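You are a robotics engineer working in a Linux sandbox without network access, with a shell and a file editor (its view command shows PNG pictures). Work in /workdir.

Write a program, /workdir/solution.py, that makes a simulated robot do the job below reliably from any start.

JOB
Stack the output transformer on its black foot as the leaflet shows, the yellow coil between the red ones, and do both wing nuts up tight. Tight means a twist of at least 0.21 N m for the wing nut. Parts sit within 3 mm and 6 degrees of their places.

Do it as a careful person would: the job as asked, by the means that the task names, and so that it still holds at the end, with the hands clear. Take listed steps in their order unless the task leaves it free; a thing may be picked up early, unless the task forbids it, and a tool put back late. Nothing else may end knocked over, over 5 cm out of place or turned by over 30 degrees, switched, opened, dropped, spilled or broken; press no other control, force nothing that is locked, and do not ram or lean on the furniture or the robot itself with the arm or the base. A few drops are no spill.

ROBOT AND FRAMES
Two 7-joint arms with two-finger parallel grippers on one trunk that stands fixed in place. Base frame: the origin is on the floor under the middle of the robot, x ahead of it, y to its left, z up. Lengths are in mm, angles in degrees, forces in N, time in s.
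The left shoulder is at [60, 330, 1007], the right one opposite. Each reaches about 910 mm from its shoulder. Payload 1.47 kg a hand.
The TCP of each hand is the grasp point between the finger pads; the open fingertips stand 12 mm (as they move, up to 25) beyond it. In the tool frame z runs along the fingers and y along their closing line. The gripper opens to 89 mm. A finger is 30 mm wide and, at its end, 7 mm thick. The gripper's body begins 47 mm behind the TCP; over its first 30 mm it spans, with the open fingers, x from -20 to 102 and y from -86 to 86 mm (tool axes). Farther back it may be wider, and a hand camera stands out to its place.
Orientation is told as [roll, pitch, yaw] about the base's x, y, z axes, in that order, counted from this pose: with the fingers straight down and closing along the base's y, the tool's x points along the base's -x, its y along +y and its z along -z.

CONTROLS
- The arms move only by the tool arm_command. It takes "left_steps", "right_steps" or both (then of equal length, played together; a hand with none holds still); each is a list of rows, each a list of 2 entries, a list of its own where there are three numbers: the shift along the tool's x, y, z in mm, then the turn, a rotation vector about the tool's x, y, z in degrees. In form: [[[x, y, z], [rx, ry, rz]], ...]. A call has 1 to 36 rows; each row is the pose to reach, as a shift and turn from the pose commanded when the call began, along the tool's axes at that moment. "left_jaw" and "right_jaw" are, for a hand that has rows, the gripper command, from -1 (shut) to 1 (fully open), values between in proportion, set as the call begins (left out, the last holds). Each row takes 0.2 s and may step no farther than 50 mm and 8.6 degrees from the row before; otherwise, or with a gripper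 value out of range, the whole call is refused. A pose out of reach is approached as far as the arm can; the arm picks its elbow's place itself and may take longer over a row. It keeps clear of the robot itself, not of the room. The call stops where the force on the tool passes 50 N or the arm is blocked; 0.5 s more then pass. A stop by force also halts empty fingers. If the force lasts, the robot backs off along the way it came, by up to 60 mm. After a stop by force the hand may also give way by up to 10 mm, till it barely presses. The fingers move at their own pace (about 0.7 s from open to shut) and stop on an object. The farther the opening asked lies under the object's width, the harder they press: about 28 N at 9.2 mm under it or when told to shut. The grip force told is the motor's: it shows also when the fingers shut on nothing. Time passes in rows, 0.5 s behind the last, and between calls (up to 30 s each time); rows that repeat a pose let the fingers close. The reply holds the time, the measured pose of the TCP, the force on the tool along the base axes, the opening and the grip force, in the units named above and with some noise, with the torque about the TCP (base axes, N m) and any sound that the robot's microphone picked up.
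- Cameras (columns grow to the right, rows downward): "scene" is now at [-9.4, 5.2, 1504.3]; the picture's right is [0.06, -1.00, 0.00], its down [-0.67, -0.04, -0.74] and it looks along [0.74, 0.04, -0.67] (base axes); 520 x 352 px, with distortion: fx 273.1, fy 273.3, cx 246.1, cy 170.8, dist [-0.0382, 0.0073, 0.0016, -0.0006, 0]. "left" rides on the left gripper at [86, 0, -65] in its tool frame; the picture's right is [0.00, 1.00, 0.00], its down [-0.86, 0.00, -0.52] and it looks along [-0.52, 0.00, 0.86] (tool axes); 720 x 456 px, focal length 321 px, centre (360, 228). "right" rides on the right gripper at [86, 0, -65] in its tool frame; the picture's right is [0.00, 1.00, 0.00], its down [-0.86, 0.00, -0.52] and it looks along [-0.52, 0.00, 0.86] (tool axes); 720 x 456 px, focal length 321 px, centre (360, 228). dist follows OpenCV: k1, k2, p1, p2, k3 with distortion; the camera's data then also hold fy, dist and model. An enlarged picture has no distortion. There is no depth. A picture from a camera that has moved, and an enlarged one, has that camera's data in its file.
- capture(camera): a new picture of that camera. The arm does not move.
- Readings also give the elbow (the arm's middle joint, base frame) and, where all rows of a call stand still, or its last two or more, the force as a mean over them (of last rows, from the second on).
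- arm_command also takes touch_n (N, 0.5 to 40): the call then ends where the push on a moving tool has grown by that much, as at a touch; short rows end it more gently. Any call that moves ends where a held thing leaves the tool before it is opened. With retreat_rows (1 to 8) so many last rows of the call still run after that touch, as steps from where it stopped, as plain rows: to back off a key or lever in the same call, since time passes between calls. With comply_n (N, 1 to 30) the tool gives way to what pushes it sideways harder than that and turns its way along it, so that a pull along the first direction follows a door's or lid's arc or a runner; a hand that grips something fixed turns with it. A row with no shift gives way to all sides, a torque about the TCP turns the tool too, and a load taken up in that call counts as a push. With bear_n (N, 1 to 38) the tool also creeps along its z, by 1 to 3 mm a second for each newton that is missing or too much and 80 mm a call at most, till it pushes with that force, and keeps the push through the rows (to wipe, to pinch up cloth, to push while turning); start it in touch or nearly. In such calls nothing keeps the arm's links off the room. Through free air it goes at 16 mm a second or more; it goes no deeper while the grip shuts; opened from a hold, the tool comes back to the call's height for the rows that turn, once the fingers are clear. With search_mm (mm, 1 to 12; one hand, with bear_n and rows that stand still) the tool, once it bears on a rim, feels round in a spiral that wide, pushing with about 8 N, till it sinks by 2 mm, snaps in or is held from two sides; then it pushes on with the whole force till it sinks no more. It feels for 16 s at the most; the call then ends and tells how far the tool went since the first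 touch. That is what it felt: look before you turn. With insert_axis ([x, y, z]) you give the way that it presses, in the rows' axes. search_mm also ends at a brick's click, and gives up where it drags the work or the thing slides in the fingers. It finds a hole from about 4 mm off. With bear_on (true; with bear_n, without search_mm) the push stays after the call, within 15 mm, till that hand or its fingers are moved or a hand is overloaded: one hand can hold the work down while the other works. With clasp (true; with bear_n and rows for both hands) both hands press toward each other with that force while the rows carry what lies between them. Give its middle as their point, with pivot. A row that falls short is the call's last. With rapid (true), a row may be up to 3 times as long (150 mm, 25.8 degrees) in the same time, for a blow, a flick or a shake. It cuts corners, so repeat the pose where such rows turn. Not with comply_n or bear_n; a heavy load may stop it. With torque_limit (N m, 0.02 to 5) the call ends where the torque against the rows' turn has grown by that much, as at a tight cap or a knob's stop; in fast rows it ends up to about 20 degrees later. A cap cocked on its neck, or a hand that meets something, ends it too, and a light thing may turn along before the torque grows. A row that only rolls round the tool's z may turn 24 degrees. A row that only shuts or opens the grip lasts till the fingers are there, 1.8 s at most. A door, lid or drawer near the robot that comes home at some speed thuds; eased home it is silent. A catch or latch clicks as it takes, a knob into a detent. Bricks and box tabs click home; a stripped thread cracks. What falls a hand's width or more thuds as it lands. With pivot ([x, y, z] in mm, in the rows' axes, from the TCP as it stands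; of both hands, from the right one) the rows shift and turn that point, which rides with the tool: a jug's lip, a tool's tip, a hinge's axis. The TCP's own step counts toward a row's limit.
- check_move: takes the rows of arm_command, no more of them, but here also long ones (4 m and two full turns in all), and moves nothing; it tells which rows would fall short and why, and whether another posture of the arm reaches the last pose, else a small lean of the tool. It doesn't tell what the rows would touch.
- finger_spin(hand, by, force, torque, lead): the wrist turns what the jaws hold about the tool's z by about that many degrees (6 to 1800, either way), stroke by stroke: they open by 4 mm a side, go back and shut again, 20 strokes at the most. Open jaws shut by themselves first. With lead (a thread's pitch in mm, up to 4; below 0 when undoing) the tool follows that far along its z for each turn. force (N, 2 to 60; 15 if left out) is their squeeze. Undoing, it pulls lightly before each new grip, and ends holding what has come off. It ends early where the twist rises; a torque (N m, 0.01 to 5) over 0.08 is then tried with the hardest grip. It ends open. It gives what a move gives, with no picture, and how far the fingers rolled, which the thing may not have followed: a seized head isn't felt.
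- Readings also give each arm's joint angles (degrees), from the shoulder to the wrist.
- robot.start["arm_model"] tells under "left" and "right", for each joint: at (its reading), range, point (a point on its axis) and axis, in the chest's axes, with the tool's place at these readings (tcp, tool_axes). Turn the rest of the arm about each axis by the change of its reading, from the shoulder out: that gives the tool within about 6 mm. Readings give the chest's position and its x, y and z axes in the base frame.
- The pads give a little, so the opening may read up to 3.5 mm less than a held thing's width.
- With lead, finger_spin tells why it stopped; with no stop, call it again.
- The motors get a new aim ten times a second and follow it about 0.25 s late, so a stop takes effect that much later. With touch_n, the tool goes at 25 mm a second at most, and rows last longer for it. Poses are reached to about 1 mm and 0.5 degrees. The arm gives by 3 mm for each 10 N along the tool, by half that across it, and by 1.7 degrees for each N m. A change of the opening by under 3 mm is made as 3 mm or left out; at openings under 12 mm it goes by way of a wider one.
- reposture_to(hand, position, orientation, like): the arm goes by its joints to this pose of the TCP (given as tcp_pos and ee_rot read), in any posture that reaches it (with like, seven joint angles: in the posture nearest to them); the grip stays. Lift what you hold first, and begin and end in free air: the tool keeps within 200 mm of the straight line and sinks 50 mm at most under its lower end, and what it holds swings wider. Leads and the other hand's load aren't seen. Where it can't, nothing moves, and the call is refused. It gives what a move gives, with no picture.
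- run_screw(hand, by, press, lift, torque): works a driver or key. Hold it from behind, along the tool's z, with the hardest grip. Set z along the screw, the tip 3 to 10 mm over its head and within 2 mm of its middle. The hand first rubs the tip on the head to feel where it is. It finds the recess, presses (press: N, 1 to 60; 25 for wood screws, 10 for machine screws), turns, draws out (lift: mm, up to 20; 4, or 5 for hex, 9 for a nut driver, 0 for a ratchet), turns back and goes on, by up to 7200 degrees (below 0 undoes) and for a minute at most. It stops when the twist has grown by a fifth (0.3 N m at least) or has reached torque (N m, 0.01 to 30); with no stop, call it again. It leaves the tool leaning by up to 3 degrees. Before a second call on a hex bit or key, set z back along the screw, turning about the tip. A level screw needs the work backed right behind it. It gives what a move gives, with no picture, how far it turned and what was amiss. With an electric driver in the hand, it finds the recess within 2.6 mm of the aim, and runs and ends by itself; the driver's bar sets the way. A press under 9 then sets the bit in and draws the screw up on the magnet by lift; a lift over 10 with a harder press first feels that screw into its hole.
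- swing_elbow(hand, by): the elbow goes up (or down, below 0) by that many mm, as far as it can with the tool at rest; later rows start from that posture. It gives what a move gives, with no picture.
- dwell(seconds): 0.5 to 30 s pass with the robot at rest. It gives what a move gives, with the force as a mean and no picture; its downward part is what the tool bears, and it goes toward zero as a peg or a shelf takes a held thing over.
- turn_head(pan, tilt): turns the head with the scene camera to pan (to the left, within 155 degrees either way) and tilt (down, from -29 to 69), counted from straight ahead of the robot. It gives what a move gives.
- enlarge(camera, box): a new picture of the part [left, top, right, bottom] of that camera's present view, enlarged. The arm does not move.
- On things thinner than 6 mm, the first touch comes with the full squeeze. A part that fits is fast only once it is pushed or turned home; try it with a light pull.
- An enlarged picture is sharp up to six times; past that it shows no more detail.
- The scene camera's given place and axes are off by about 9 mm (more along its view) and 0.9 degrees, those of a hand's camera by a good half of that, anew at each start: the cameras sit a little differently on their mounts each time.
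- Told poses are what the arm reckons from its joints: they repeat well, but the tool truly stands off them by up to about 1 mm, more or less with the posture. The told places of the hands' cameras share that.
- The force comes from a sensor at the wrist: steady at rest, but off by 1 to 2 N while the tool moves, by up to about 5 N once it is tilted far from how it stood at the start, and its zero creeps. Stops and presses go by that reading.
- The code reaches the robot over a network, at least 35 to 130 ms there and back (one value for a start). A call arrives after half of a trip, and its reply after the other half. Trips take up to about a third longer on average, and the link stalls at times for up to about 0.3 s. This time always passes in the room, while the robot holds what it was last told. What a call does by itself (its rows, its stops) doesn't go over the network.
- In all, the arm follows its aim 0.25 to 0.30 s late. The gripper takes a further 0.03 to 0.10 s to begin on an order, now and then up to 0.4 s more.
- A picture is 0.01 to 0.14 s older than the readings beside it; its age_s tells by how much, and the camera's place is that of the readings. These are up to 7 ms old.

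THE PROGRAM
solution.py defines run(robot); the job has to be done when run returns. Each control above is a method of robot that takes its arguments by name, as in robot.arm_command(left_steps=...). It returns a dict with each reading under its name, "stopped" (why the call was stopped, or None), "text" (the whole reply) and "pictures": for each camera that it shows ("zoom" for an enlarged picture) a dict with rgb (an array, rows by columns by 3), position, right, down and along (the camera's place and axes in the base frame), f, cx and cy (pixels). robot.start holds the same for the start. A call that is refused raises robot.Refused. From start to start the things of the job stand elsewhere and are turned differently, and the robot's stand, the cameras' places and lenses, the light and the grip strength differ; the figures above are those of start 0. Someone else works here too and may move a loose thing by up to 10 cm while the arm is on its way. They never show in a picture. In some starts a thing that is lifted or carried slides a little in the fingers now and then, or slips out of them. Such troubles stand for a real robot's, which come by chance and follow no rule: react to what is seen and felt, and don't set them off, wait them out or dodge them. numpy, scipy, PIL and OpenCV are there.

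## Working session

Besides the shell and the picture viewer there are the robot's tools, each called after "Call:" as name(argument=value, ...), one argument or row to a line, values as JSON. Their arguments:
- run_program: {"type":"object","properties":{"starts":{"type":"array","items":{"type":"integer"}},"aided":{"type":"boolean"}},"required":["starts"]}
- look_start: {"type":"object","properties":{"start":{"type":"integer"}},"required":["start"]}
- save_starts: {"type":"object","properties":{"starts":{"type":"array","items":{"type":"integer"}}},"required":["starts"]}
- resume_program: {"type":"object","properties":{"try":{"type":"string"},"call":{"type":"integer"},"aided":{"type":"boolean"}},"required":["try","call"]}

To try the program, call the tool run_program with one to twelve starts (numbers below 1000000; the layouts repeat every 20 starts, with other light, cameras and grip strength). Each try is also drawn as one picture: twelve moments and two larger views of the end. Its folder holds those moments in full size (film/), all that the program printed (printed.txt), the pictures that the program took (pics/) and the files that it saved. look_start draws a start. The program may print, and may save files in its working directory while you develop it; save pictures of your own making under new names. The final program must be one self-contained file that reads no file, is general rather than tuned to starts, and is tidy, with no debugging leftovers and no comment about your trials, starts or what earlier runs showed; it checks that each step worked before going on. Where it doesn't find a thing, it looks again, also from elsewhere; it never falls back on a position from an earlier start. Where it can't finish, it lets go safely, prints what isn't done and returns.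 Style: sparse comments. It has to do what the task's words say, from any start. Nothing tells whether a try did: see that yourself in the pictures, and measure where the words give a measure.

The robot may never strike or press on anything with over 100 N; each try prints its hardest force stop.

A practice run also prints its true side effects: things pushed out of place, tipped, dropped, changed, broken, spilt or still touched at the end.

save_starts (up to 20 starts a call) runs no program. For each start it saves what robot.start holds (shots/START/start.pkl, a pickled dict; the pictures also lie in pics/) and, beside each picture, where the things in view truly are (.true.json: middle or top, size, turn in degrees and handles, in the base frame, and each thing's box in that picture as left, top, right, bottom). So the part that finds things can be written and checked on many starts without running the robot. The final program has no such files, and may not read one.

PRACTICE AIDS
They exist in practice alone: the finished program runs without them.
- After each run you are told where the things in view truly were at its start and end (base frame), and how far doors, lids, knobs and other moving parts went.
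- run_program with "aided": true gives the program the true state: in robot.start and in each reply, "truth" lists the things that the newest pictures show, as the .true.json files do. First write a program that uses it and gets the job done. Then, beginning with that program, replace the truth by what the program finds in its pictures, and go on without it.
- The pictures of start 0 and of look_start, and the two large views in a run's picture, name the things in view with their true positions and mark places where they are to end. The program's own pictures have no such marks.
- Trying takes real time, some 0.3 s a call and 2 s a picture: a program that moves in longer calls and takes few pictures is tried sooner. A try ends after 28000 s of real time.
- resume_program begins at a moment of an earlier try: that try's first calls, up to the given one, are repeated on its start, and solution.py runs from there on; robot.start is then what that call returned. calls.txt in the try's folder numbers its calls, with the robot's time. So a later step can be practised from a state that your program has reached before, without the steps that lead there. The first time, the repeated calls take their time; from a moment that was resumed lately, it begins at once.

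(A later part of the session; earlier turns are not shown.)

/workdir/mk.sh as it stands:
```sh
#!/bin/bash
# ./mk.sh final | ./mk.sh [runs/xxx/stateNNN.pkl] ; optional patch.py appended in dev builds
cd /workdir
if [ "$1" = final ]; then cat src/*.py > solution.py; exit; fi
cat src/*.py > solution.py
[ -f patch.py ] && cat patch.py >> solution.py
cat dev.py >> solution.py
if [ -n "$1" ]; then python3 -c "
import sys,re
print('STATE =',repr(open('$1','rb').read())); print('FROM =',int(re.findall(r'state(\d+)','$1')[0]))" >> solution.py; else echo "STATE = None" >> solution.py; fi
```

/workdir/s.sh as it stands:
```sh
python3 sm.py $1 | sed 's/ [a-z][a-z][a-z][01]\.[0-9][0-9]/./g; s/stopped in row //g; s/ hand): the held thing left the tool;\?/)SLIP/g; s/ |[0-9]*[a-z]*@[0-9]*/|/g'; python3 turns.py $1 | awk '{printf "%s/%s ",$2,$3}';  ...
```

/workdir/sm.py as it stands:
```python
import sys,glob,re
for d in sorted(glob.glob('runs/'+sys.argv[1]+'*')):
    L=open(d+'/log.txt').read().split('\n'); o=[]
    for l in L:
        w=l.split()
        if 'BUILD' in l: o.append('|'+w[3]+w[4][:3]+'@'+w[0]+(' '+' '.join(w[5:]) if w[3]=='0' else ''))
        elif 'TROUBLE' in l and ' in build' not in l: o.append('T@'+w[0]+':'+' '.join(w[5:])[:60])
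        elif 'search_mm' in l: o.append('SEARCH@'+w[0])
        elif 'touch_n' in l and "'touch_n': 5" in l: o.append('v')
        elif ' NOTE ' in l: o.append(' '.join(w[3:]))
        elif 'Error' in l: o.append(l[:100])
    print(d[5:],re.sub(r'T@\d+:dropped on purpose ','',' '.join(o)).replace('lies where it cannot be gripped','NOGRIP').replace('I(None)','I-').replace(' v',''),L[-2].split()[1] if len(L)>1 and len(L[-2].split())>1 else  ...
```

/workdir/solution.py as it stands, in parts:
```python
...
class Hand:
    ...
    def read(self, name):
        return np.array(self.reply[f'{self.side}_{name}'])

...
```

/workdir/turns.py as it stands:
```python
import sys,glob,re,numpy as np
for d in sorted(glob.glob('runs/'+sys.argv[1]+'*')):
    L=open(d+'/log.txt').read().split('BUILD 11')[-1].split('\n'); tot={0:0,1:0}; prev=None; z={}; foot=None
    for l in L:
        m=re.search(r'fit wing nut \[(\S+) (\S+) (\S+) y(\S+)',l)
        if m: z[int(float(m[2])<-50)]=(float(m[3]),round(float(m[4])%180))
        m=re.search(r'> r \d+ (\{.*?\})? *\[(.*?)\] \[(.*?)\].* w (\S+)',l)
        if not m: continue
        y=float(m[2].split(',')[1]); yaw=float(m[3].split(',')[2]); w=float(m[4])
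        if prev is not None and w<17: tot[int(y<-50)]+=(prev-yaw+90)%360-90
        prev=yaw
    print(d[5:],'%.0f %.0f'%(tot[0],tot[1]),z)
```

Call:
run_program(
  starts=[128,129,130,131,132,133,134,135,136,137,138,139],
)

```text
start 128: the program ran to its end; ended at 742 s after 422 calls; force stops 0; side effects: none; picture: runs/054_start128/film.png
truly, at the start (base frame, mm): three-legged iron core middle [756.0, 170.0, 782.0], turned -90.0 degrees; red coil middle [706.0, 305.0, 763.0], turned -90.0 degrees; yellow coil middle [788.0, 305.0, 763.0], turned -90.0 degrees; red coil middle [624.0, 305.0, 763.0], turned -90.0 degrees; iron bar middle [656.0, 170.0, 771.0], turned -90.0 degrees; steel clamp channel middle [711.0, -260.0, 768.0], turned -90.0 degrees; terminal strip middle [781.0, -260.0, 770.0], turned -90.0 degrees; white collar middle [641.0, -230.0, 764.0], turned -90.0 degrees; white collar middle [641.0, -290.0, 764.0], turned -90.0 degrees; wing nut middle [771.0, -410.0, 766.0], turned 10.0 degrees
truly, at the end (base frame, mm): three-legged iron core middle [696.0, -51.0, 786.0], turned -91.0 degrees; red coil middle [695.0, -51.0, 804.0], turned -91.0 degrees; yellow coil middle [696.0, -51.0, 792.0], turned -90.0 degrees; red coil middle [696.0, -51.0, 780.0], turned -91.0 degrees; iron bar middle [696.0, -50.0, 818.0], turned -90.0 degrees; steel clamp channel middle [696.0, -50.0, 821.0], turned -90.0 degrees; terminal strip middle [697.0, -50.0, 846.0], turned -91.0 degrees; white collar middle [697.0, 3.0, 834.0], turned -60.0 degrees; wing nut middle [696.0, 4.0, 854.0], turned -28.0 degrees; teal t-shirt middle [684.0, 491.0, 789.0], its own corners (two of the hem, then the upper outer ends) [[692.0,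 398.0, 748.0], [665.0, 502.0, 747.0], [813.0, 411.0, 757.0], [624.0, 422.0, 746.0]], the middle of its top edge [716.0, 602.0, 750.0], 12% lying open; folded teal t-shirt middle [707.0, -633.0, 774.0], turned -89.0 degrees; folded teal t-shirt middle [713.0, -628.0, 754.0], turned -91.0 degrees; transformer foot middle [696.0, -50.0, 808.0], turned -91.0 degrees; transformer board middle [686.0, -50.0, 758.0], turned -90.0 degrees

start 129: the program ran to its end; ended at 699 s after 425 calls; force stops 0; side effects: none; picture: runs/054_start129/film.png
truly, at the start (base frame, mm): three-legged iron core middle [756.0, 170.0, 782.0], turned -90.0 degrees; red coil middle [706.0, 305.0, 763.0], turned -90.0 degrees; yellow coil middle [788.0, 305.0, 763.0], turned -90.0 degrees; red coil middle [624.0, 305.0, 763.0], turned -90.0 degrees; iron bar middle [656.0, 170.0, 771.0], turned -90.0 degrees; steel clamp channel middle [711.0, -260.0, 768.0], turned -90.0 degrees; terminal strip middle [781.0, -260.0, 770.0], turned -90.0 degrees; white collar middle [641.0, -230.0, 764.0], turned -90.0 degrees; white collar middle [641.0, -290.0, 764.0], turned -90.0 degrees; wing nut middle [771.0, -410.0, 766.0], turned 10.0 degrees
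truly, at the end (base frame, mm): three-legged iron core middle [695.0, -51.0, 786.0], turned -90.0 degrees; red coil middle [695.0, -52.0, 780.0], turned -90.0 degrees; yellow coil middle [695.0, -51.0, 792.0], turned -90.0 degrees; red coil middle [696.0, -51.0, 804.0], turned -90.0 degrees; iron bar middle [695.0, -50.0, 818.0], turned -91.0 degrees; steel clamp channel middle [695.0, -50.0, 821.0], turned -91.0 degrees; terminal strip middle [697.0, -51.0, 846.0], turned -90.0 degrees; white collar middle [696.0, -105.0, 834.0], turned -60.0 degrees; wing nut middle [695.0, -105.0, 854.0], turned -59.0 degrees; wing nut middle [696.0, 3.0, 854.0], turned -31.0 degrees; teal t-shirt middle [684.0, 491.0, 789.0], its own corners (two of the hem, then the upper outer ends) [[692.0, 398.0, 748.0], [665.0, 502.0, 747.0], [813.0, 411.0, 757.0], [624.0, 422.0, 746.0]], the middle of its top edge [716.0, 602.0, 750.0], 12% lying open; folded teal t-shirt middle [707.0, -633.0, 774.0], turned -89.0 degrees; folded teal t-shirt middle [713.0, -628.0, 754.0], turned -91.0 degrees; transformer foot middle [696.0, -51.0, 808.0], turned -91.0 degrees; transformer board middle [686.0, -50.0, 758.0], turned -90.0 degrees

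start 130: the program ran to its end; ended at 739 s after 425 calls; force stops 0; side effects: none; picture: runs/054_start130/film.png
truly, at the start (base frame, mm): three-legged iron core middle [756.0, 170.0, 782.0], turned -90.0 degrees; red coil middle [706.0, 305.0, 763.0], turned -90.0 degrees; yellow coil middle [788.0, 305.0, 763.0], turned -90.0 degrees; red coil middle [624.0, 305.0, 763.0], turned -90.0 degrees; iron bar middle [656.0, 170.0, 771.0], turned -90.0 degrees; steel clamp channel middle [711.0, -260.0, 768.0], turned -90.0 degrees; terminal strip middle [781.0, -260.0, 770.0], turned -90.0 degrees; white collar middle [641.0, -230.0, 764.0], turned -90.0 degrees; white collar middle [641.0, -290.0, 764.0], turned -90.0 degrees; wing nut middle [691.0, -410.0, 766.0], turned -20.0 degrees; wing nut middle [771.0, -410.0, 766.0], turned 10.0 degrees; transformer foot middle [696.0, -50.0, 808.0], turned -90.0 degrees; transformer board middle [686.0, -50.0, 758.0], turned -90.0 degrees
truly, at the end (base frame, mm): three-legged iron core middle [696.0, -51.0, 786.0], turned -91.0 degrees; red coil middle [696.0, -52.0, 780.0], turned -91.0 degrees; yellow coil middle [697.0, -52.0, 792.0], turned -90.0 degrees; red coil middle [697.0, -52.0, 804.0], turned -90.0 degrees; iron bar middle [696.0, -50.0, 818.0], turned -91.0 degrees; steel clamp channel middle [696.0, -51.0, 821.0], turned -91.0 degrees; terminal strip middle [696.0, -51.0, 846.0], turned -90.0 degrees; white collar middle [697.0, 3.0, 834.0], turned -82.0 degrees; wing nut middle [696.0, 3.0, 854.0], turned -31.0 degrees; teal t-shirt middle [684.0, 491.0, 789.0], its own corners (two of the hem, then the upper outer ends) [[692.0, 398.0, 748.0], [665.0, 502.0, 747.0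], [813.0, 411.0, 757.0], [624.0, 422.0, 746.0]], the middle of its top edge [716.0, 602.0, 750.0], 12% lying open; folded teal t-shirt middle [707.0, -633.0, 774.0], turned -89.0 degrees; folded teal t-shirt middle [713.0, -628.0, 754.0], turned -91.0 degrees; transformer foot middle [696.0, -51.0, 808.0], turned -91.0 degrees; transformer board middle [686.0, -50.0, 758.0], turned -90.0 degrees

start 131: the program ran to its end; ended at 772 s after 439 calls; force stops 0; side effects: none; picture: runs/054_start131/film.png
truly, at the start (base frame, mm): three-legged iron core middle [756.0, 170.0, 782.0], turned -90.0 degrees; red coil middle [706.0, 305.0, 763.0], turned -90.0 degrees; yellow coil middle [788.0, 305.0, 763.0], turned -90.0 degrees; red coil middle [624.0, 305.0, 763.0], turned -90.0 degrees; iron bar middle [656.0, 170.0, 771.0], turned -90.0 degrees; steel clamp channel middle [711.0, -260.0, 768.0], turned -90.0 degrees; terminal strip middle [781.0, -260.0, 770.0], turned -90.0 degrees; white collar middle [641.0, -230.0, 764.0], turned -90.0 degrees; white collar middle [641.0, -290.0, 764.0], turned -90.0 degrees; wing nut middle [691.0, -410.0, 766.0], turned -20.0 degrees; wing nut middle [771.0, -410.0, 766.0], turned 10.0 degrees; transformer foot middle [696.0, -50.0, 808.0], turned -90.0 degrees; transformer board middle [686.0, -50.0, 758.0], turned -90.0 degrees; folded teal t-shirt middle [707.0, -633.0, 774.0], turned -89.0 degrees
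truly, at the end (base frame, mm): three-legged iron core middle [695.0, -51.0, 786.0], turned -90.0 degrees; red coil middle [695.0, -52.0, 804.0], turned -90.0 degrees; yellow coil middle [696.0, -52.0, 792.0], turned -90.0 degrees; red coil middle [695.0, -52.0, 780.0], turned -90.0 degrees; iron bar middle [696.0, -51.0, 818.0], turned -90.0 degrees; steel clamp channel middle [696.0, -50.0, 821.0], turned -90.0 degrees; terminal strip middle [696.0, -51.0, 846.0], turned -90.0 degrees; wing nut middle [696.0, 3.0, 854.0], turned -28.0 degrees; teal t-shirt middle [684.0, 491.0, 789.0], its own corners (two of the hem, then the upper outer ends) [[692.0, 398.0, 748.0], [665.0, 502.0, 747.0], [813.0, 411.0, 757.0], [624.0, 422.0, 746.0]], the middle of its top edge [716.0, 602.0, 750.0], 12% lying open; folded teal t-shirt middle [707.0, -633.0, 774.0], turned -89.0 degrees; folded teal t-shirt middle [713.0, -628.0, 754.0], turned -91.0 degrees; transformer foot middle [696.0, -51.0, 808.0], turned -91.0 degrees; transformer board middle [686.0, -50.0, 758.0], turned -90.0 degrees

start 132: the program ran to its end; ended at 805 s after 465 calls; force stops 0; side effects: none; picture: runs/054_start132/film.png
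truly, at the start (base frame, mm): three-legged iron core middle [756.0, 170.0, 782.0], turned -90.0 degrees; red coil middle [706.0, 305.0, 763.0], turned -90.0 degrees; yellow coil middle [788.0, 305.0, 763.0], turned -90.0 degrees; red coil middle [624.0, 305.0, 763.0], turned -90.0 degrees; iron bar middle [656.0, 170.0, 771.0], turned -90.0 degrees; steel clamp channel middle [711.0, -260.0, 768.0], turned -90.0 degrees; terminal strip middle [781.0, -260.0, 770.0], turned -90.0 degrees; white collar middle [641.0, -230.0, 764.0], turned -90.0 degrees; white collar middle [641.0, -290.0, 764.0], turned -90.0 degrees; wing nut middle [691.0, -410.0, 766.0], turned -20.0 degrees; wing nut middle [771.0, -410.0, 766.0], turned 10.0 degrees
truly, at the end (base frame, mm): three-legged iron core middle [696.0, -51.0, 786.0], turned -90.0 degrees; red coil middle [696.0, -52.0, 804.0], turned -90.0 degrees; yellow coil middle [696.0, -52.0, 792.0], turned -89.0 degrees; red coil middle [696.0, -52.0, 780.0], turned -90.0 degrees; iron bar middle [696.0, -50.0, 818.0], turned -91.0 degrees; steel clamp channel middle [696.0, -51.0, 821.0], turned -91.0 degrees; terminal strip middle [696.0, -51.0, 846.0], turned -90.0 degrees; white collar middle [696.0, -104.0, 834.0], turned -61.0 degrees; wing nut middle [695.0, -105.0, 854.0], turned -58.0 degrees; wing nut middle [696.0, 3.0, 854.0], turned -29.0 degrees; teal t-shirt middle [684.0, 491.0, 789.0], its own corners (two of the hem, then the upper outer ends) [[692.0, 398.0, 748.0], [665.0, 502.0, 747.0], [813.0, 411.0, 757.0], [624.0, 422.0, 746.0]], the middle of its top edge [716.0, 602.0, 750.0], 12% lying open; folded teal t-shirt middle [707.0, -633.0, 774.0], turned -89.0 degrees; folded teal t-shirt middle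 [713.0, -628.0, 754.0], turned -91.0 degrees; transformer foot middle [696.0, -51.0, 808.0], turned -91.0 degrees; transformer board middle [686.0, -50.0, 758.0], turned -90.0 degrees

start 133: the program ran to its end; ended at 790 s after 449 calls; force stops 0; side effects: none; picture: runs/054_start133/film.png
truly, at the start (base frame, mm): three-legged iron core middle [756.0, 170.0, 782.0], turned -90.0 degrees; red coil middle [706.0, 305.0, 763.0], turned -90.0 degrees; yellow coil middle [788.0, 305.0, 763.0], turned -90.0 degrees; red coil middle [624.0, 305.0, 763.0], turned -90.0 degrees; iron bar middle [656.0, 170.0, 771.0], turned -90.0 degrees; steel clamp channel middle [711.0, -260.0, 768.0], turned -90.0 degrees; terminal strip middle [781.0, -260.0, 770.0], turned -90.0 degrees; white collar middle [641.0, -230.0, 764.0], turned -90.0 degrees; white collar middle [641.0, -290.0, 764.0], turned -90.0 degrees; wing nut middle [771.0, -410.0, 766.0], turned 10.0 degrees
truly, at the end (base frame, mm): three-legged iron core middle [696.0, -51.0, 786.0], turned -91.0 degrees; red coil middle [697.0, -52.0, 804.0], turned -91.0 degrees; yellow coil middle [696.0, -51.0, 792.0], turned -90.0 degrees; red coil middle [696.0, -51.0, 780.0], turned -91.0 degrees; iron bar middle [696.0, -50.0, 818.0], turned -91.0 degrees; steel clamp channel middle [696.0, -50.0, 821.0], turned -91.0 degrees; terminal strip middle [697.0, -51.0, 846.0], turned -91.0 degrees; white collar middle [697.0, 4.0, 834.0], turned -60.0 degrees; wing nut middle [695.0, -105.0, 854.0], turned -64.0 degrees; wing nut middle [697.0, 3.0, 854.0], turned -31.0 degrees; teal t-shirt middle [684.0, 491.0, 789.0], its own corners (two of the hem, then the upper outer ends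) [[692.0, 398.0, 748.0], [665.0, 502.0, 747.0], [813.0, 411.0, 757.0], [624.0, 422.0, 746.0]], the middle of its top edge [716.0, 602.0, 750.0], 12% lying open; folded teal t-shirt middle [707.0, -633.0, 774.0], turned -89.0 degrees; folded teal t-shirt middle [713.0, -628.0, 754.0], turned -91.0 degrees; transformer foot middle [696.0, -51.0, 808.0], turned -91.0 degrees; transformer board middle [686.0, -50.0, 758.0], turned -90.0 degrees

start 134: the program ran to its end; ended at 701 s after 421 calls; force stops 0; side effects: none; picture: runs/054_start134/film.png
truly, at the start (base frame, mm): three-legged iron core middle [756.0, 170.0, 782.0], turned -90.0 degrees; red coil middle [706.0, 305.0, 763.0], turned -90.0 degrees; yellow coil middle [788.0, 305.0, 763.0], turned -90.0 degrees; red coil middle [624.0, 305.0, 763.0], turned -90.0 degrees; iron bar middle [656.0, 170.0, 771.0], turned -90.0 degrees; steel clamp channel middle [711.0, -260.0, 768.0], turned -90.0 degrees; terminal strip middle [781.0, -260.0, 770.0], turned -90.0 degrees; white collar middle [641.0, -230.0, 764.0], turned -90.0 degrees; white collar middle [641.0, -290.0, 764.0], turned -90.0 degrees; wing nut middle [691.0, -410.0, 766.0], turned -20.0 degrees; wing nut middle [771.0, -410.0, 766.0], turned 10.0 degrees
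truly, at the end (base frame, mm): three-legged iron core middle [697.0, -51.0, 786.0], turned -91.0 degrees; red coil middle [697.0, -52.0, 780.0], turned -91.0 degrees; yellow coil middle [697.0, -52.0, 792.0], turned -90.0 degrees; red coil middle [697.0, -52.0, 804.0], turned -91.0 degrees; iron bar middle [696.0, -51.0, 818.0], turned -91.0 degrees; steel clamp channel middle [696.0, -51.0, 821.0], turned -91.0 degrees; terminal strip middle [696.0, -51.0, 846.0], turned -90.0 degrees; white collar middle [697.0, 3.0, 834.0], turned -61.0 degrees; wing nut middle [695.0, -105.0, 854.0], turned -58.0 degrees; wing nut middle [697.0, 3.0, 854.0], turned -28.0 degrees; teal t-shirt middle [684.0, 491.0, 789.0], its own corners (two of the hem, then the upper outer ends) [[692.0, 398.0, 748.0], [665.0, 502.0, 747.0], [813.0, 411.0, 757.0], [624.0, 422.0, 746.0]], the middle of its top edge [716.0, 602.0, 750.0], 12% lying open; folded teal t-shirt middle [707.0, -633.0, 774.0], turned -89.0 degrees; folded teal t-shirt middle [713.0, -628.0, 754.0], turned -91.0 degrees; transformer foot middle [696.0, -51.0, 808.0], turned -91.0 degrees; transformer board middle [686.0, -50.0, 758.0], turned -90.0 degrees

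start 135: the program ran to its end; ended at 746 s after 436 calls; force stops 0; side effects: none; picture: runs/054_start135/film.png
truly, at the start (base frame, mm): three-legged iron core middle [756.0, 170.0, 782.0], turned -90.0 degrees; red coil middle [706.0, 305.0, 763.0], turned -90.0 degrees; yellow coil middle [788.0, 305.0, 763.0], turned -90.0 degrees; red coil middle [624.0, 305.0, 763.0], turned -90.0 degrees; iron bar middle [656.0, 170.0, 771.0], turned -90.0 degrees; steel clamp channel middle [711.0, -260.0, 768.0], turned -90.0 degrees; terminal strip middle [781.0, -260.0, 770.0], turned -90.0 degrees; white collar middle [641.0, -230.0, 764.0], turned -90.0 degrees; white collar middle [641.0, -290.0, 764.0], turned -90.0 degrees; wing nut middle [691.0, -410.0, 766.0], turned -20.0 degrees; wing nut middle [771.0, -410.0, 766.0], turned 10.0 degrees; transformer foot middle [696.0, -50.0, 808.0], turned -90.0 degrees; transformer board middle [686.0, -50.0, 758.0], turned -90.0 degrees
truly, at the end (base frame, mm): three-legged iron core middle [696.0, -51.0, 786.0], turned -90.0 degrees; red coil middle [696.0, -51.0, 780.0], turned -90.0 degrees; yellow coil middle [696.0, -52.0, 792.0], turned -90.0 degrees; red coil middle [696.0, -51.0, 804.0], turned -90.0 degrees; iron bar middle [696.0, -51.0, 818.0], turned -91.0 degrees; steel clamp channel middle [696.0, -51.0, 821.0], turned -91.0 degrees; terminal strip middle [696.0, -50.0, 846.0], turned -90.0 degrees; wing nut middle [697.0, 3.0, 854.0], turned -27.0 degrees; wing nut middle [695.0, -105.0, 854.0], turned -50.0 degrees; teal t-shirt middle [684.0, 491.0, 789.0], its own corners (two of the hem, then the upper outer ends) [[692.0, 398.0, 748.0], [665.0, 502.0, 747.0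], [813.0, 411.0, 757.0], [624.0, 422.0, 746.0]], the middle of its top edge [716.0, 602.0, 750.0], 12% lying open; folded teal t-shirt middle [707.0, -633.0, 774.0], turned -89.0 degrees; folded teal t-shirt middle [713.0, -628.0, 754.0], turned -91.0 degrees; transformer foot middle [696.0, -51.0, 808.0], turned -91.0 degrees; transformer board middle [686.0, -50.0, 758.0], turned -90.0 degrees

start 136: the program ran to its end; ended at 848 s after 485 calls; force stops 0; side effects: none; picture: runs/054_start136/film.png
truly, at the start (base frame, mm): three-legged iron core middle [756.0, 170.0, 782.0], turned -90.0 degrees; red coil middle [706.0, 305.0, 763.0], turned -90.0 degrees; yellow coil middle [788.0, 305.0, 763.0], turned -90.0 degrees; red coil middle [624.0, 305.0, 763.0], turned -90.0 degrees; iron bar middle [656.0, 170.0, 771.0], turned -90.0 degrees; steel clamp channel middle [711.0, -260.0, 768.0], turned -90.0 degrees; terminal strip middle [781.0, -260.0, 770.0], turned -90.0 degrees; white collar middle [641.0, -230.0, 764.0], turned -90.0 degrees; white collar middle [641.0, -290.0, 764.0], turned -90.0 degrees; wing nut middle [691.0, -410.0, 766.0], turned -20.0 degrees; wing nut middle [771.0, -410.0, 766.0], turned 10.0 degrees; transformer foot middle [696.0, -50.0, 808.0], turned -90.0 degrees; transformer board middle [686.0, -50.0, 758.0], turned -90.0 degrees
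truly, at the end (base frame, mm): three-legged iron core middle [696.0, -51.0, 786.0], turned -90.0 degrees; red coil middle [696.0, -52.0, 780.0], turned -90.0 degrees; yellow coil middle [696.0, -51.0, 792.0], turned -90.0 degrees; red coil middle [695.0, -52.0, 804.0], turned -90.0 degrees; iron bar middle [696.0, -51.0, 818.0], turned -90.0 degrees; steel clamp channel middle [697.0, -50.0, 821.0], turned -91.0 degrees; terminal strip middle [697.0, -50.0, 846.0], turned -90.0 degrees; white collar middle [697.0, 4.0, 834.0], turned -61.0 degrees; wing nut middle [696.0, -105.0, 854.0], turned -63.0 degrees; wing nut middle [697.0, 3.0, 854.0], turned -30.0 degrees; teal t-shirt middle [684.0, 491.0, 789.0], its own corners (two of the hem, then the upper outer ends) [[692.0, 398.0, 748.0], [665.0, 502.0, 747.0], [813.0, 411.0, 757.0], [624.0, 422.0, 746.0]], the middle of its top edge [716.0, 602.0, 750.0], 12% lying open; folded teal t-shirt middle [707.0, -633.0, 774.0], turned -89.0 degrees; folded teal t-shirt middle [713.0, -628.0, 754.0], turned -91.0 degrees; transformer foot middle [696.0, -51.0, 808.0], turned -91.0 degrees; transformer board middle [686.0, -50.0, 758.0], turned -90.0 degrees

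start 137: the program ran to its end; ended at 825 s after 474 calls; force stops 0; side effects: none; picture: runs/054_start137/film.png
truly, at the start (base frame, mm): three-legged iron core middle [756.0, 170.0, 782.0], turned -90.0 degrees; red coil middle [706.0, 305.0, 763.0], turned -90.0 degrees; yellow coil middle [788.0, 305.0, 763.0], turned -90.0 degrees; red coil middle [624.0, 305.0, 763.0], turned -90.0 degrees; iron bar middle [656.0, 170.0, 771.0], turned -90.0 degrees; steel clamp channel middle [711.0, -260.0, 768.0], turned -90.0 degrees; terminal strip middle [781.0, -260.0, 770.0], turned -90.0 degrees; white collar middle [641.0, -230.0, 764.0], turned -90.0 degrees; white collar middle [641.0, -290.0, 764.0], turned -90.0 degrees; wing nut middle [691.0, -410.0, 766.0], turned -20.0 degrees; wing nut middle [771.0, -410.0, 766.0], turned 10.0 degrees
truly, at the end (base frame, mm): three-legged iron core middle [696.0, -51.0, 786.0], turned -90.0 degrees; red coil middle [696.0, -51.0, 780.0], turned -90.0 degrees; yellow coil middle [696.0, -51.0, 792.0], turned -90.0 degrees; red coil middle [696.0, -51.0, 804.0], turned -90.0 degrees; iron bar middle [696.0, -50.0, 818.0], turned -91.0 degrees; steel clamp channel middle [696.0, -50.0, 821.0], turned -91.0 degrees; terminal strip middle [696.0, -50.0, 846.0], turned -90.0 degrees; white collar middle [697.0, 4.0, 834.0], turned -61.0 degrees; wing nut middle [697.0, 4.0, 854.0], turned -32.0 degrees; teal t-shirt middle [684.0, 491.0, 789.0], its own corners (two of the hem, then the upper outer ends) [[692.0, 398.0, 748.0], [665.0, 502.0, 747.0], [813.0, 411.0, 757.0], [624.0, 422.0, 746.0]], the middle of its top edge [716.0, 602.0, 750.0], 12% lying open; folded teal t-shirt middle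 [707.0, -633.0, 774.0], turned -89.0 degrees; folded teal t-shirt middle [713.0, -628.0, 754.0], turned -91.0 degrees; transformer foot middle [696.0, -50.0, 808.0], turned -91.0 degrees; transformer board middle [686.0, -50.0, 758.0], turned -90.0 degrees

start 138: the program ran to its end; ended at 750 s after 448 calls; force stops 0; side effects: none; picture: runs/054_start138/film.png
truly, at the start (base frame, mm): three-legged iron core middle [756.0, 170.0, 782.0], turned -90.0 degrees; red coil middle [706.0, 305.0, 763.0], turned -90.0 degrees; yellow coil middle [788.0, 305.0, 763.0], turned -90.0 degrees; red coil middle [624.0, 305.0, 763.0], turned -90.0 degrees; iron bar middle [656.0, 170.0, 771.0], turned -90.0 degrees; steel clamp channel middle [711.0, -260.0, 768.0], turned -90.0 degrees; terminal strip middle [781.0, -260.0, 770.0], turned -90.0 degrees; white collar middle [641.0, -230.0, 764.0], turned -90.0 degrees; white collar middle [641.0, -290.0, 764.0], turned -90.0 degrees; wing nut middle [691.0, -410.0, 766.0], turned -20.0 degrees; wing nut middle [771.0, -410.0, 766.0], turned 10.0 degrees
truly, at the end (base frame, mm): three-legged iron core middle [696.0, -51.0, 786.0], turned -90.0 degrees; red coil middle [696.0, -52.0, 780.0], turned -90.0 degrees; yellow coil middle [696.0, -52.0, 792.0], turned -90.0 degrees; red coil middle [696.0, -52.0, 804.0], turned -90.0 degrees; iron bar middle [696.0, -50.0, 818.0], turned -91.0 degrees; steel clamp channel middle [696.0, -51.0, 821.0], turned -91.0 degrees; terminal strip middle [697.0, -51.0, 846.0], turned -90.0 degrees; white collar middle [697.0, 4.0, 834.0], turned -61.0 degrees; wing nut middle [696.0, 3.0, 854.0], turned -31.0 degrees; teal t-shirt middle [684.0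, 491.0, 789.0], its own corners (two of the hem, then the upper outer ends) [[692.0, 398.0, 748.0], [665.0, 502.0, 747.0], [813.0, 411.0, 757.0], [624.0, 422.0, 746.0]], the middle of its top edge [716.0, 602.0, 750.0], 12% lying open; folded teal t-shirt middle [707.0, -633.0, 774.0], turned -89.0 degrees; folded teal t-shirt middle [713.0, -628.0, 754.0], turned -91.0 degrees; transformer foot middle [696.0, -51.0, 808.0], turned -90.0 degrees; transformer board middle [686.0, -50.0, 758.0], turned -90.0 degrees

start 139: the program ran to its end; ended at 781 s after 447 calls; force stops 0; side effects: none; picture: runs/054_start139/film.png
truly, at the start (base frame, mm): three-legged iron core middle [756.0, 170.0, 782.0], turned -90.0 degrees; red coil middle [706.0, 305.0, 763.0], turned -90.0 degrees; yellow coil middle [788.0, 305.0, 763.0], turned -90.0 degrees; red coil middle [624.0, 305.0, 763.0], turned -90.0 degrees; iron bar middle [656.0, 170.0, 771.0], turned -90.0 degrees; steel clamp channel middle [711.0, -260.0, 768.0], turned -90.0 degrees; terminal strip middle [781.0, -260.0, 770.0], turned -90.0 degrees; white collar middle [641.0, -230.0, 764.0], turned -90.0 degrees; white collar middle [641.0, -290.0, 764.0], turned -90.0 degrees; wing nut middle [691.0, -410.0, 766.0], turned -20.0 degrees; wing nut middle [771.0, -410.0, 766.0], turned 10.0 degrees; transformer foot middle [696.0, -50.0, 808.0], turned -90.0 degrees; transformer board middle [686.0, -50.0, 758.0], turned -90.0 degrees; teal t-shirt middle [684.0, 491.0, 789.0], its own corners (two of the hem, then the upper outer ends) [[692.0, 398.0, 748.0], [665.0, 502.0, 747.0], [813.0, 411.0, 757.0], [624.0, 422.0, 746.0]], the middle of its top edge [716.0, 602.0, 750.0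], 12% lying open; folded teal t-shirt middle [707.0, -633.0, 774.0], turned -89.0 degrees; folded teal t-shirt middle [713.0, -628.0, 754.0], turned -91.0 degrees
truly, at the end (base frame, mm): three-legged iron core middle [696.0, -51.0, 786.0], turned -91.0 degrees; red coil middle [697.0, -51.0, 804.0], turned -91.0 degrees; yellow coil middle [697.0, -51.0, 792.0], turned -91.0 degrees; red coil middle [696.0, -51.0, 780.0], turned -91.0 degrees; iron bar middle [696.0, -50.0, 818.0], turned -91.0 degrees; steel clamp channel middle [696.0, -50.0, 821.0], turned -91.0 degrees; terminal strip middle [697.0, -51.0, 846.0], turned -90.0 degrees; wing nut middle [697.0, 3.0, 854.0], turned -28.0 degrees; teal t-shirt middle [684.0, 491.0, 789.0], its own corners (two of the hem, then the upper outer ends) [[692.0, 398.0, 748.0], [665.0, 502.0, 747.0], [813.0, 411.0, 757.0], [624.0, 422.0, 746.0]], the middle of its top edge [716.0, 602.0, 750.0], 12% lying open; folded teal t-shirt middle [707.0, -633.0, 774.0], turned -89.0 degrees; folded teal t-shirt middle [713.0, -628.0, 754.0], turned -91.0 degrees; transformer foot middle [696.0, -51.0, 808.0], turned -91.0 degrees; transformer board middle [686.0, -50.0, 758.0], turned -90.0 degrees
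```

```bash
cd /workdir; ./s.sh 054; echo; grep -h "seat off" runs/05[34]*/log.txt | awk '{gsub(/[\[\]]/,""); r=sqrt($5*$5+$6*$6); if (r>1.5) print $0}' | head
```

```text
054_start128 v|...........|||||| SEARCH@129||| SEARCH@174|| R R t t t t T T T 742s
054_start129 v|...........||||||||||| R R t t t t T T T 699s
054_start130 v|............|||||| SEARCH@132||||| R R t t t t T T T 739s
054_start131 v|...........|| T@62:the yellow coil is not where it was I(0.99,0)||||||| SEARCH@191|| R R t t t t T T T 772s
054_start132 v|...........||||| T@109:5 (right)SLIP I(0.95,27) PUT I(0.93,0)|||| SEARCH@211| SEARCH@227| R R t t t t T T T 804s
054_start133 v|...........||||||| SEARCH@141|||| R R t t t t T t T T T 790s
054_start134 v|...........||||||| SEARCH@143|||| R R t t t t T T T 701s
054_start135 v|............||||||| SEARCH@144||| T@187:26 (right)SLIP I(0.95,0)| R R t t t t T T T 746s
054_start136 v|...........|| T@62:8 (left)SLIP  I(0.89,23) PUT I(0.97,1)||| SEARCH@151|||||| R R t t t t T t T T T 848s
054_start137 v|...........| T@52:6 (left)SLIP  I- I- T@71:the red coil is not where it was I(0.97,0)|| I(0.97,0)|||||||| R R t t t t T T T 825s
054_start138 v|...........||||||| SEARCH@141|| SEARCH@172|| R R t t t t T t T T T 750s
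054_start139 v|...........| T@43:the red coil is not where it was I(0.99,1)|||| SEARCH@124| SEARCH@139| SEARCH@154||| T@195:5 (right)SLIP I(0.94,1)| R R t t t t T T T 781s
2314/2311 2318/2311 2320/2322 2317/2330 2317/2309 2338/2338 2316/2312 2315/2317 2335/2348 2319/2325 2337/2335 2315/2307 
41 78s   seat off -1.64  1.69 -0.15 -0.01 -0.03 -0.17
```

```bash
cd /workdir && ./mk.sh final && cmp solution.py final_v6.txt && python3 - <<'E'
import ast,re,collections
s=open('solution.py').read(); t=ast.parse(s)
words=collections.Counter(re.findall(r'[A-Za-z_]\w*',s))
defs=[n.name for n in ast.walk(t) if isinstance(n,(ast.FunctionDef,ast.ClassDef))]
names=[n.id for n in ast.walk(t) if isinstance(n,ast.Name) and isinstance(n.ctx,ast.Store)]
attrs=[n.attr for n in ast.walk(t) if isinstance(n,ast.Attribute) and isinstance(n.ctx,ast.Store)]
print('once:',[w for w in set(defs+names+attrs) if words[w]<2])
for f in ast.walk(t):
    if isinstance(f,ast.FunctionDef):
        st={n.id for n in ast.walk(f) if isinstance(n,ast.Name) and isinstance(n.ctx,ast.Store)}|{a.arg for a in f.args.args}
        ld={n.id for n in ast.walk(f) if isinstance(n,ast.Name) and isinstance(n.ctx,ast.Load)}
        u=st-ld-{'_','self'}
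        if u: print(f.name,u)
print(len(s.split('\n')),max(map(len,s.split('\n'))))
E
grep -n "print(\|open(\|pickle\|imwrite\|truth\|sleep\|TODO\|debug" solution.py; grep -n "#" solution.py
```

```text
once: []
1709 119
1698:            print('The hand could not be taken clear:', trouble)
1707:        print(f'Stopped: {trouble}. Not done:', ', '.join(left + ['tightening the wing nuts']))
22:# ---------------------------------------------------------------- poses
91:# ---------------------------------------------------------------- shapes
172:# ---------------------------------------------------------------- the parts
173:# Frames: origin at the bottom's middle, x along the foot's length, z up. Sizes in mm.
341:# ---------------------------------------------------------------- fitting shapes to pictures
490:# ---------------------------------------------------------------- finding things
699:# ---------------------------------------------------------------- the arms
896:# ---------------------------------------------------------------- the bench
984:    # ---- getting about
1019:    # ---- the first look round
1090:    # ---- measuring the foot
1140:    # ---- looking for a part
1205:# ---------------------------------------------------------------- the job
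1219:    # ---- gripping
1299:    # ---- standing up a part that can't be taken to its place as it lies
1426:    # ---- placing
1561:    # ---- the wing nuts
1682:    # ---- the whole job
```

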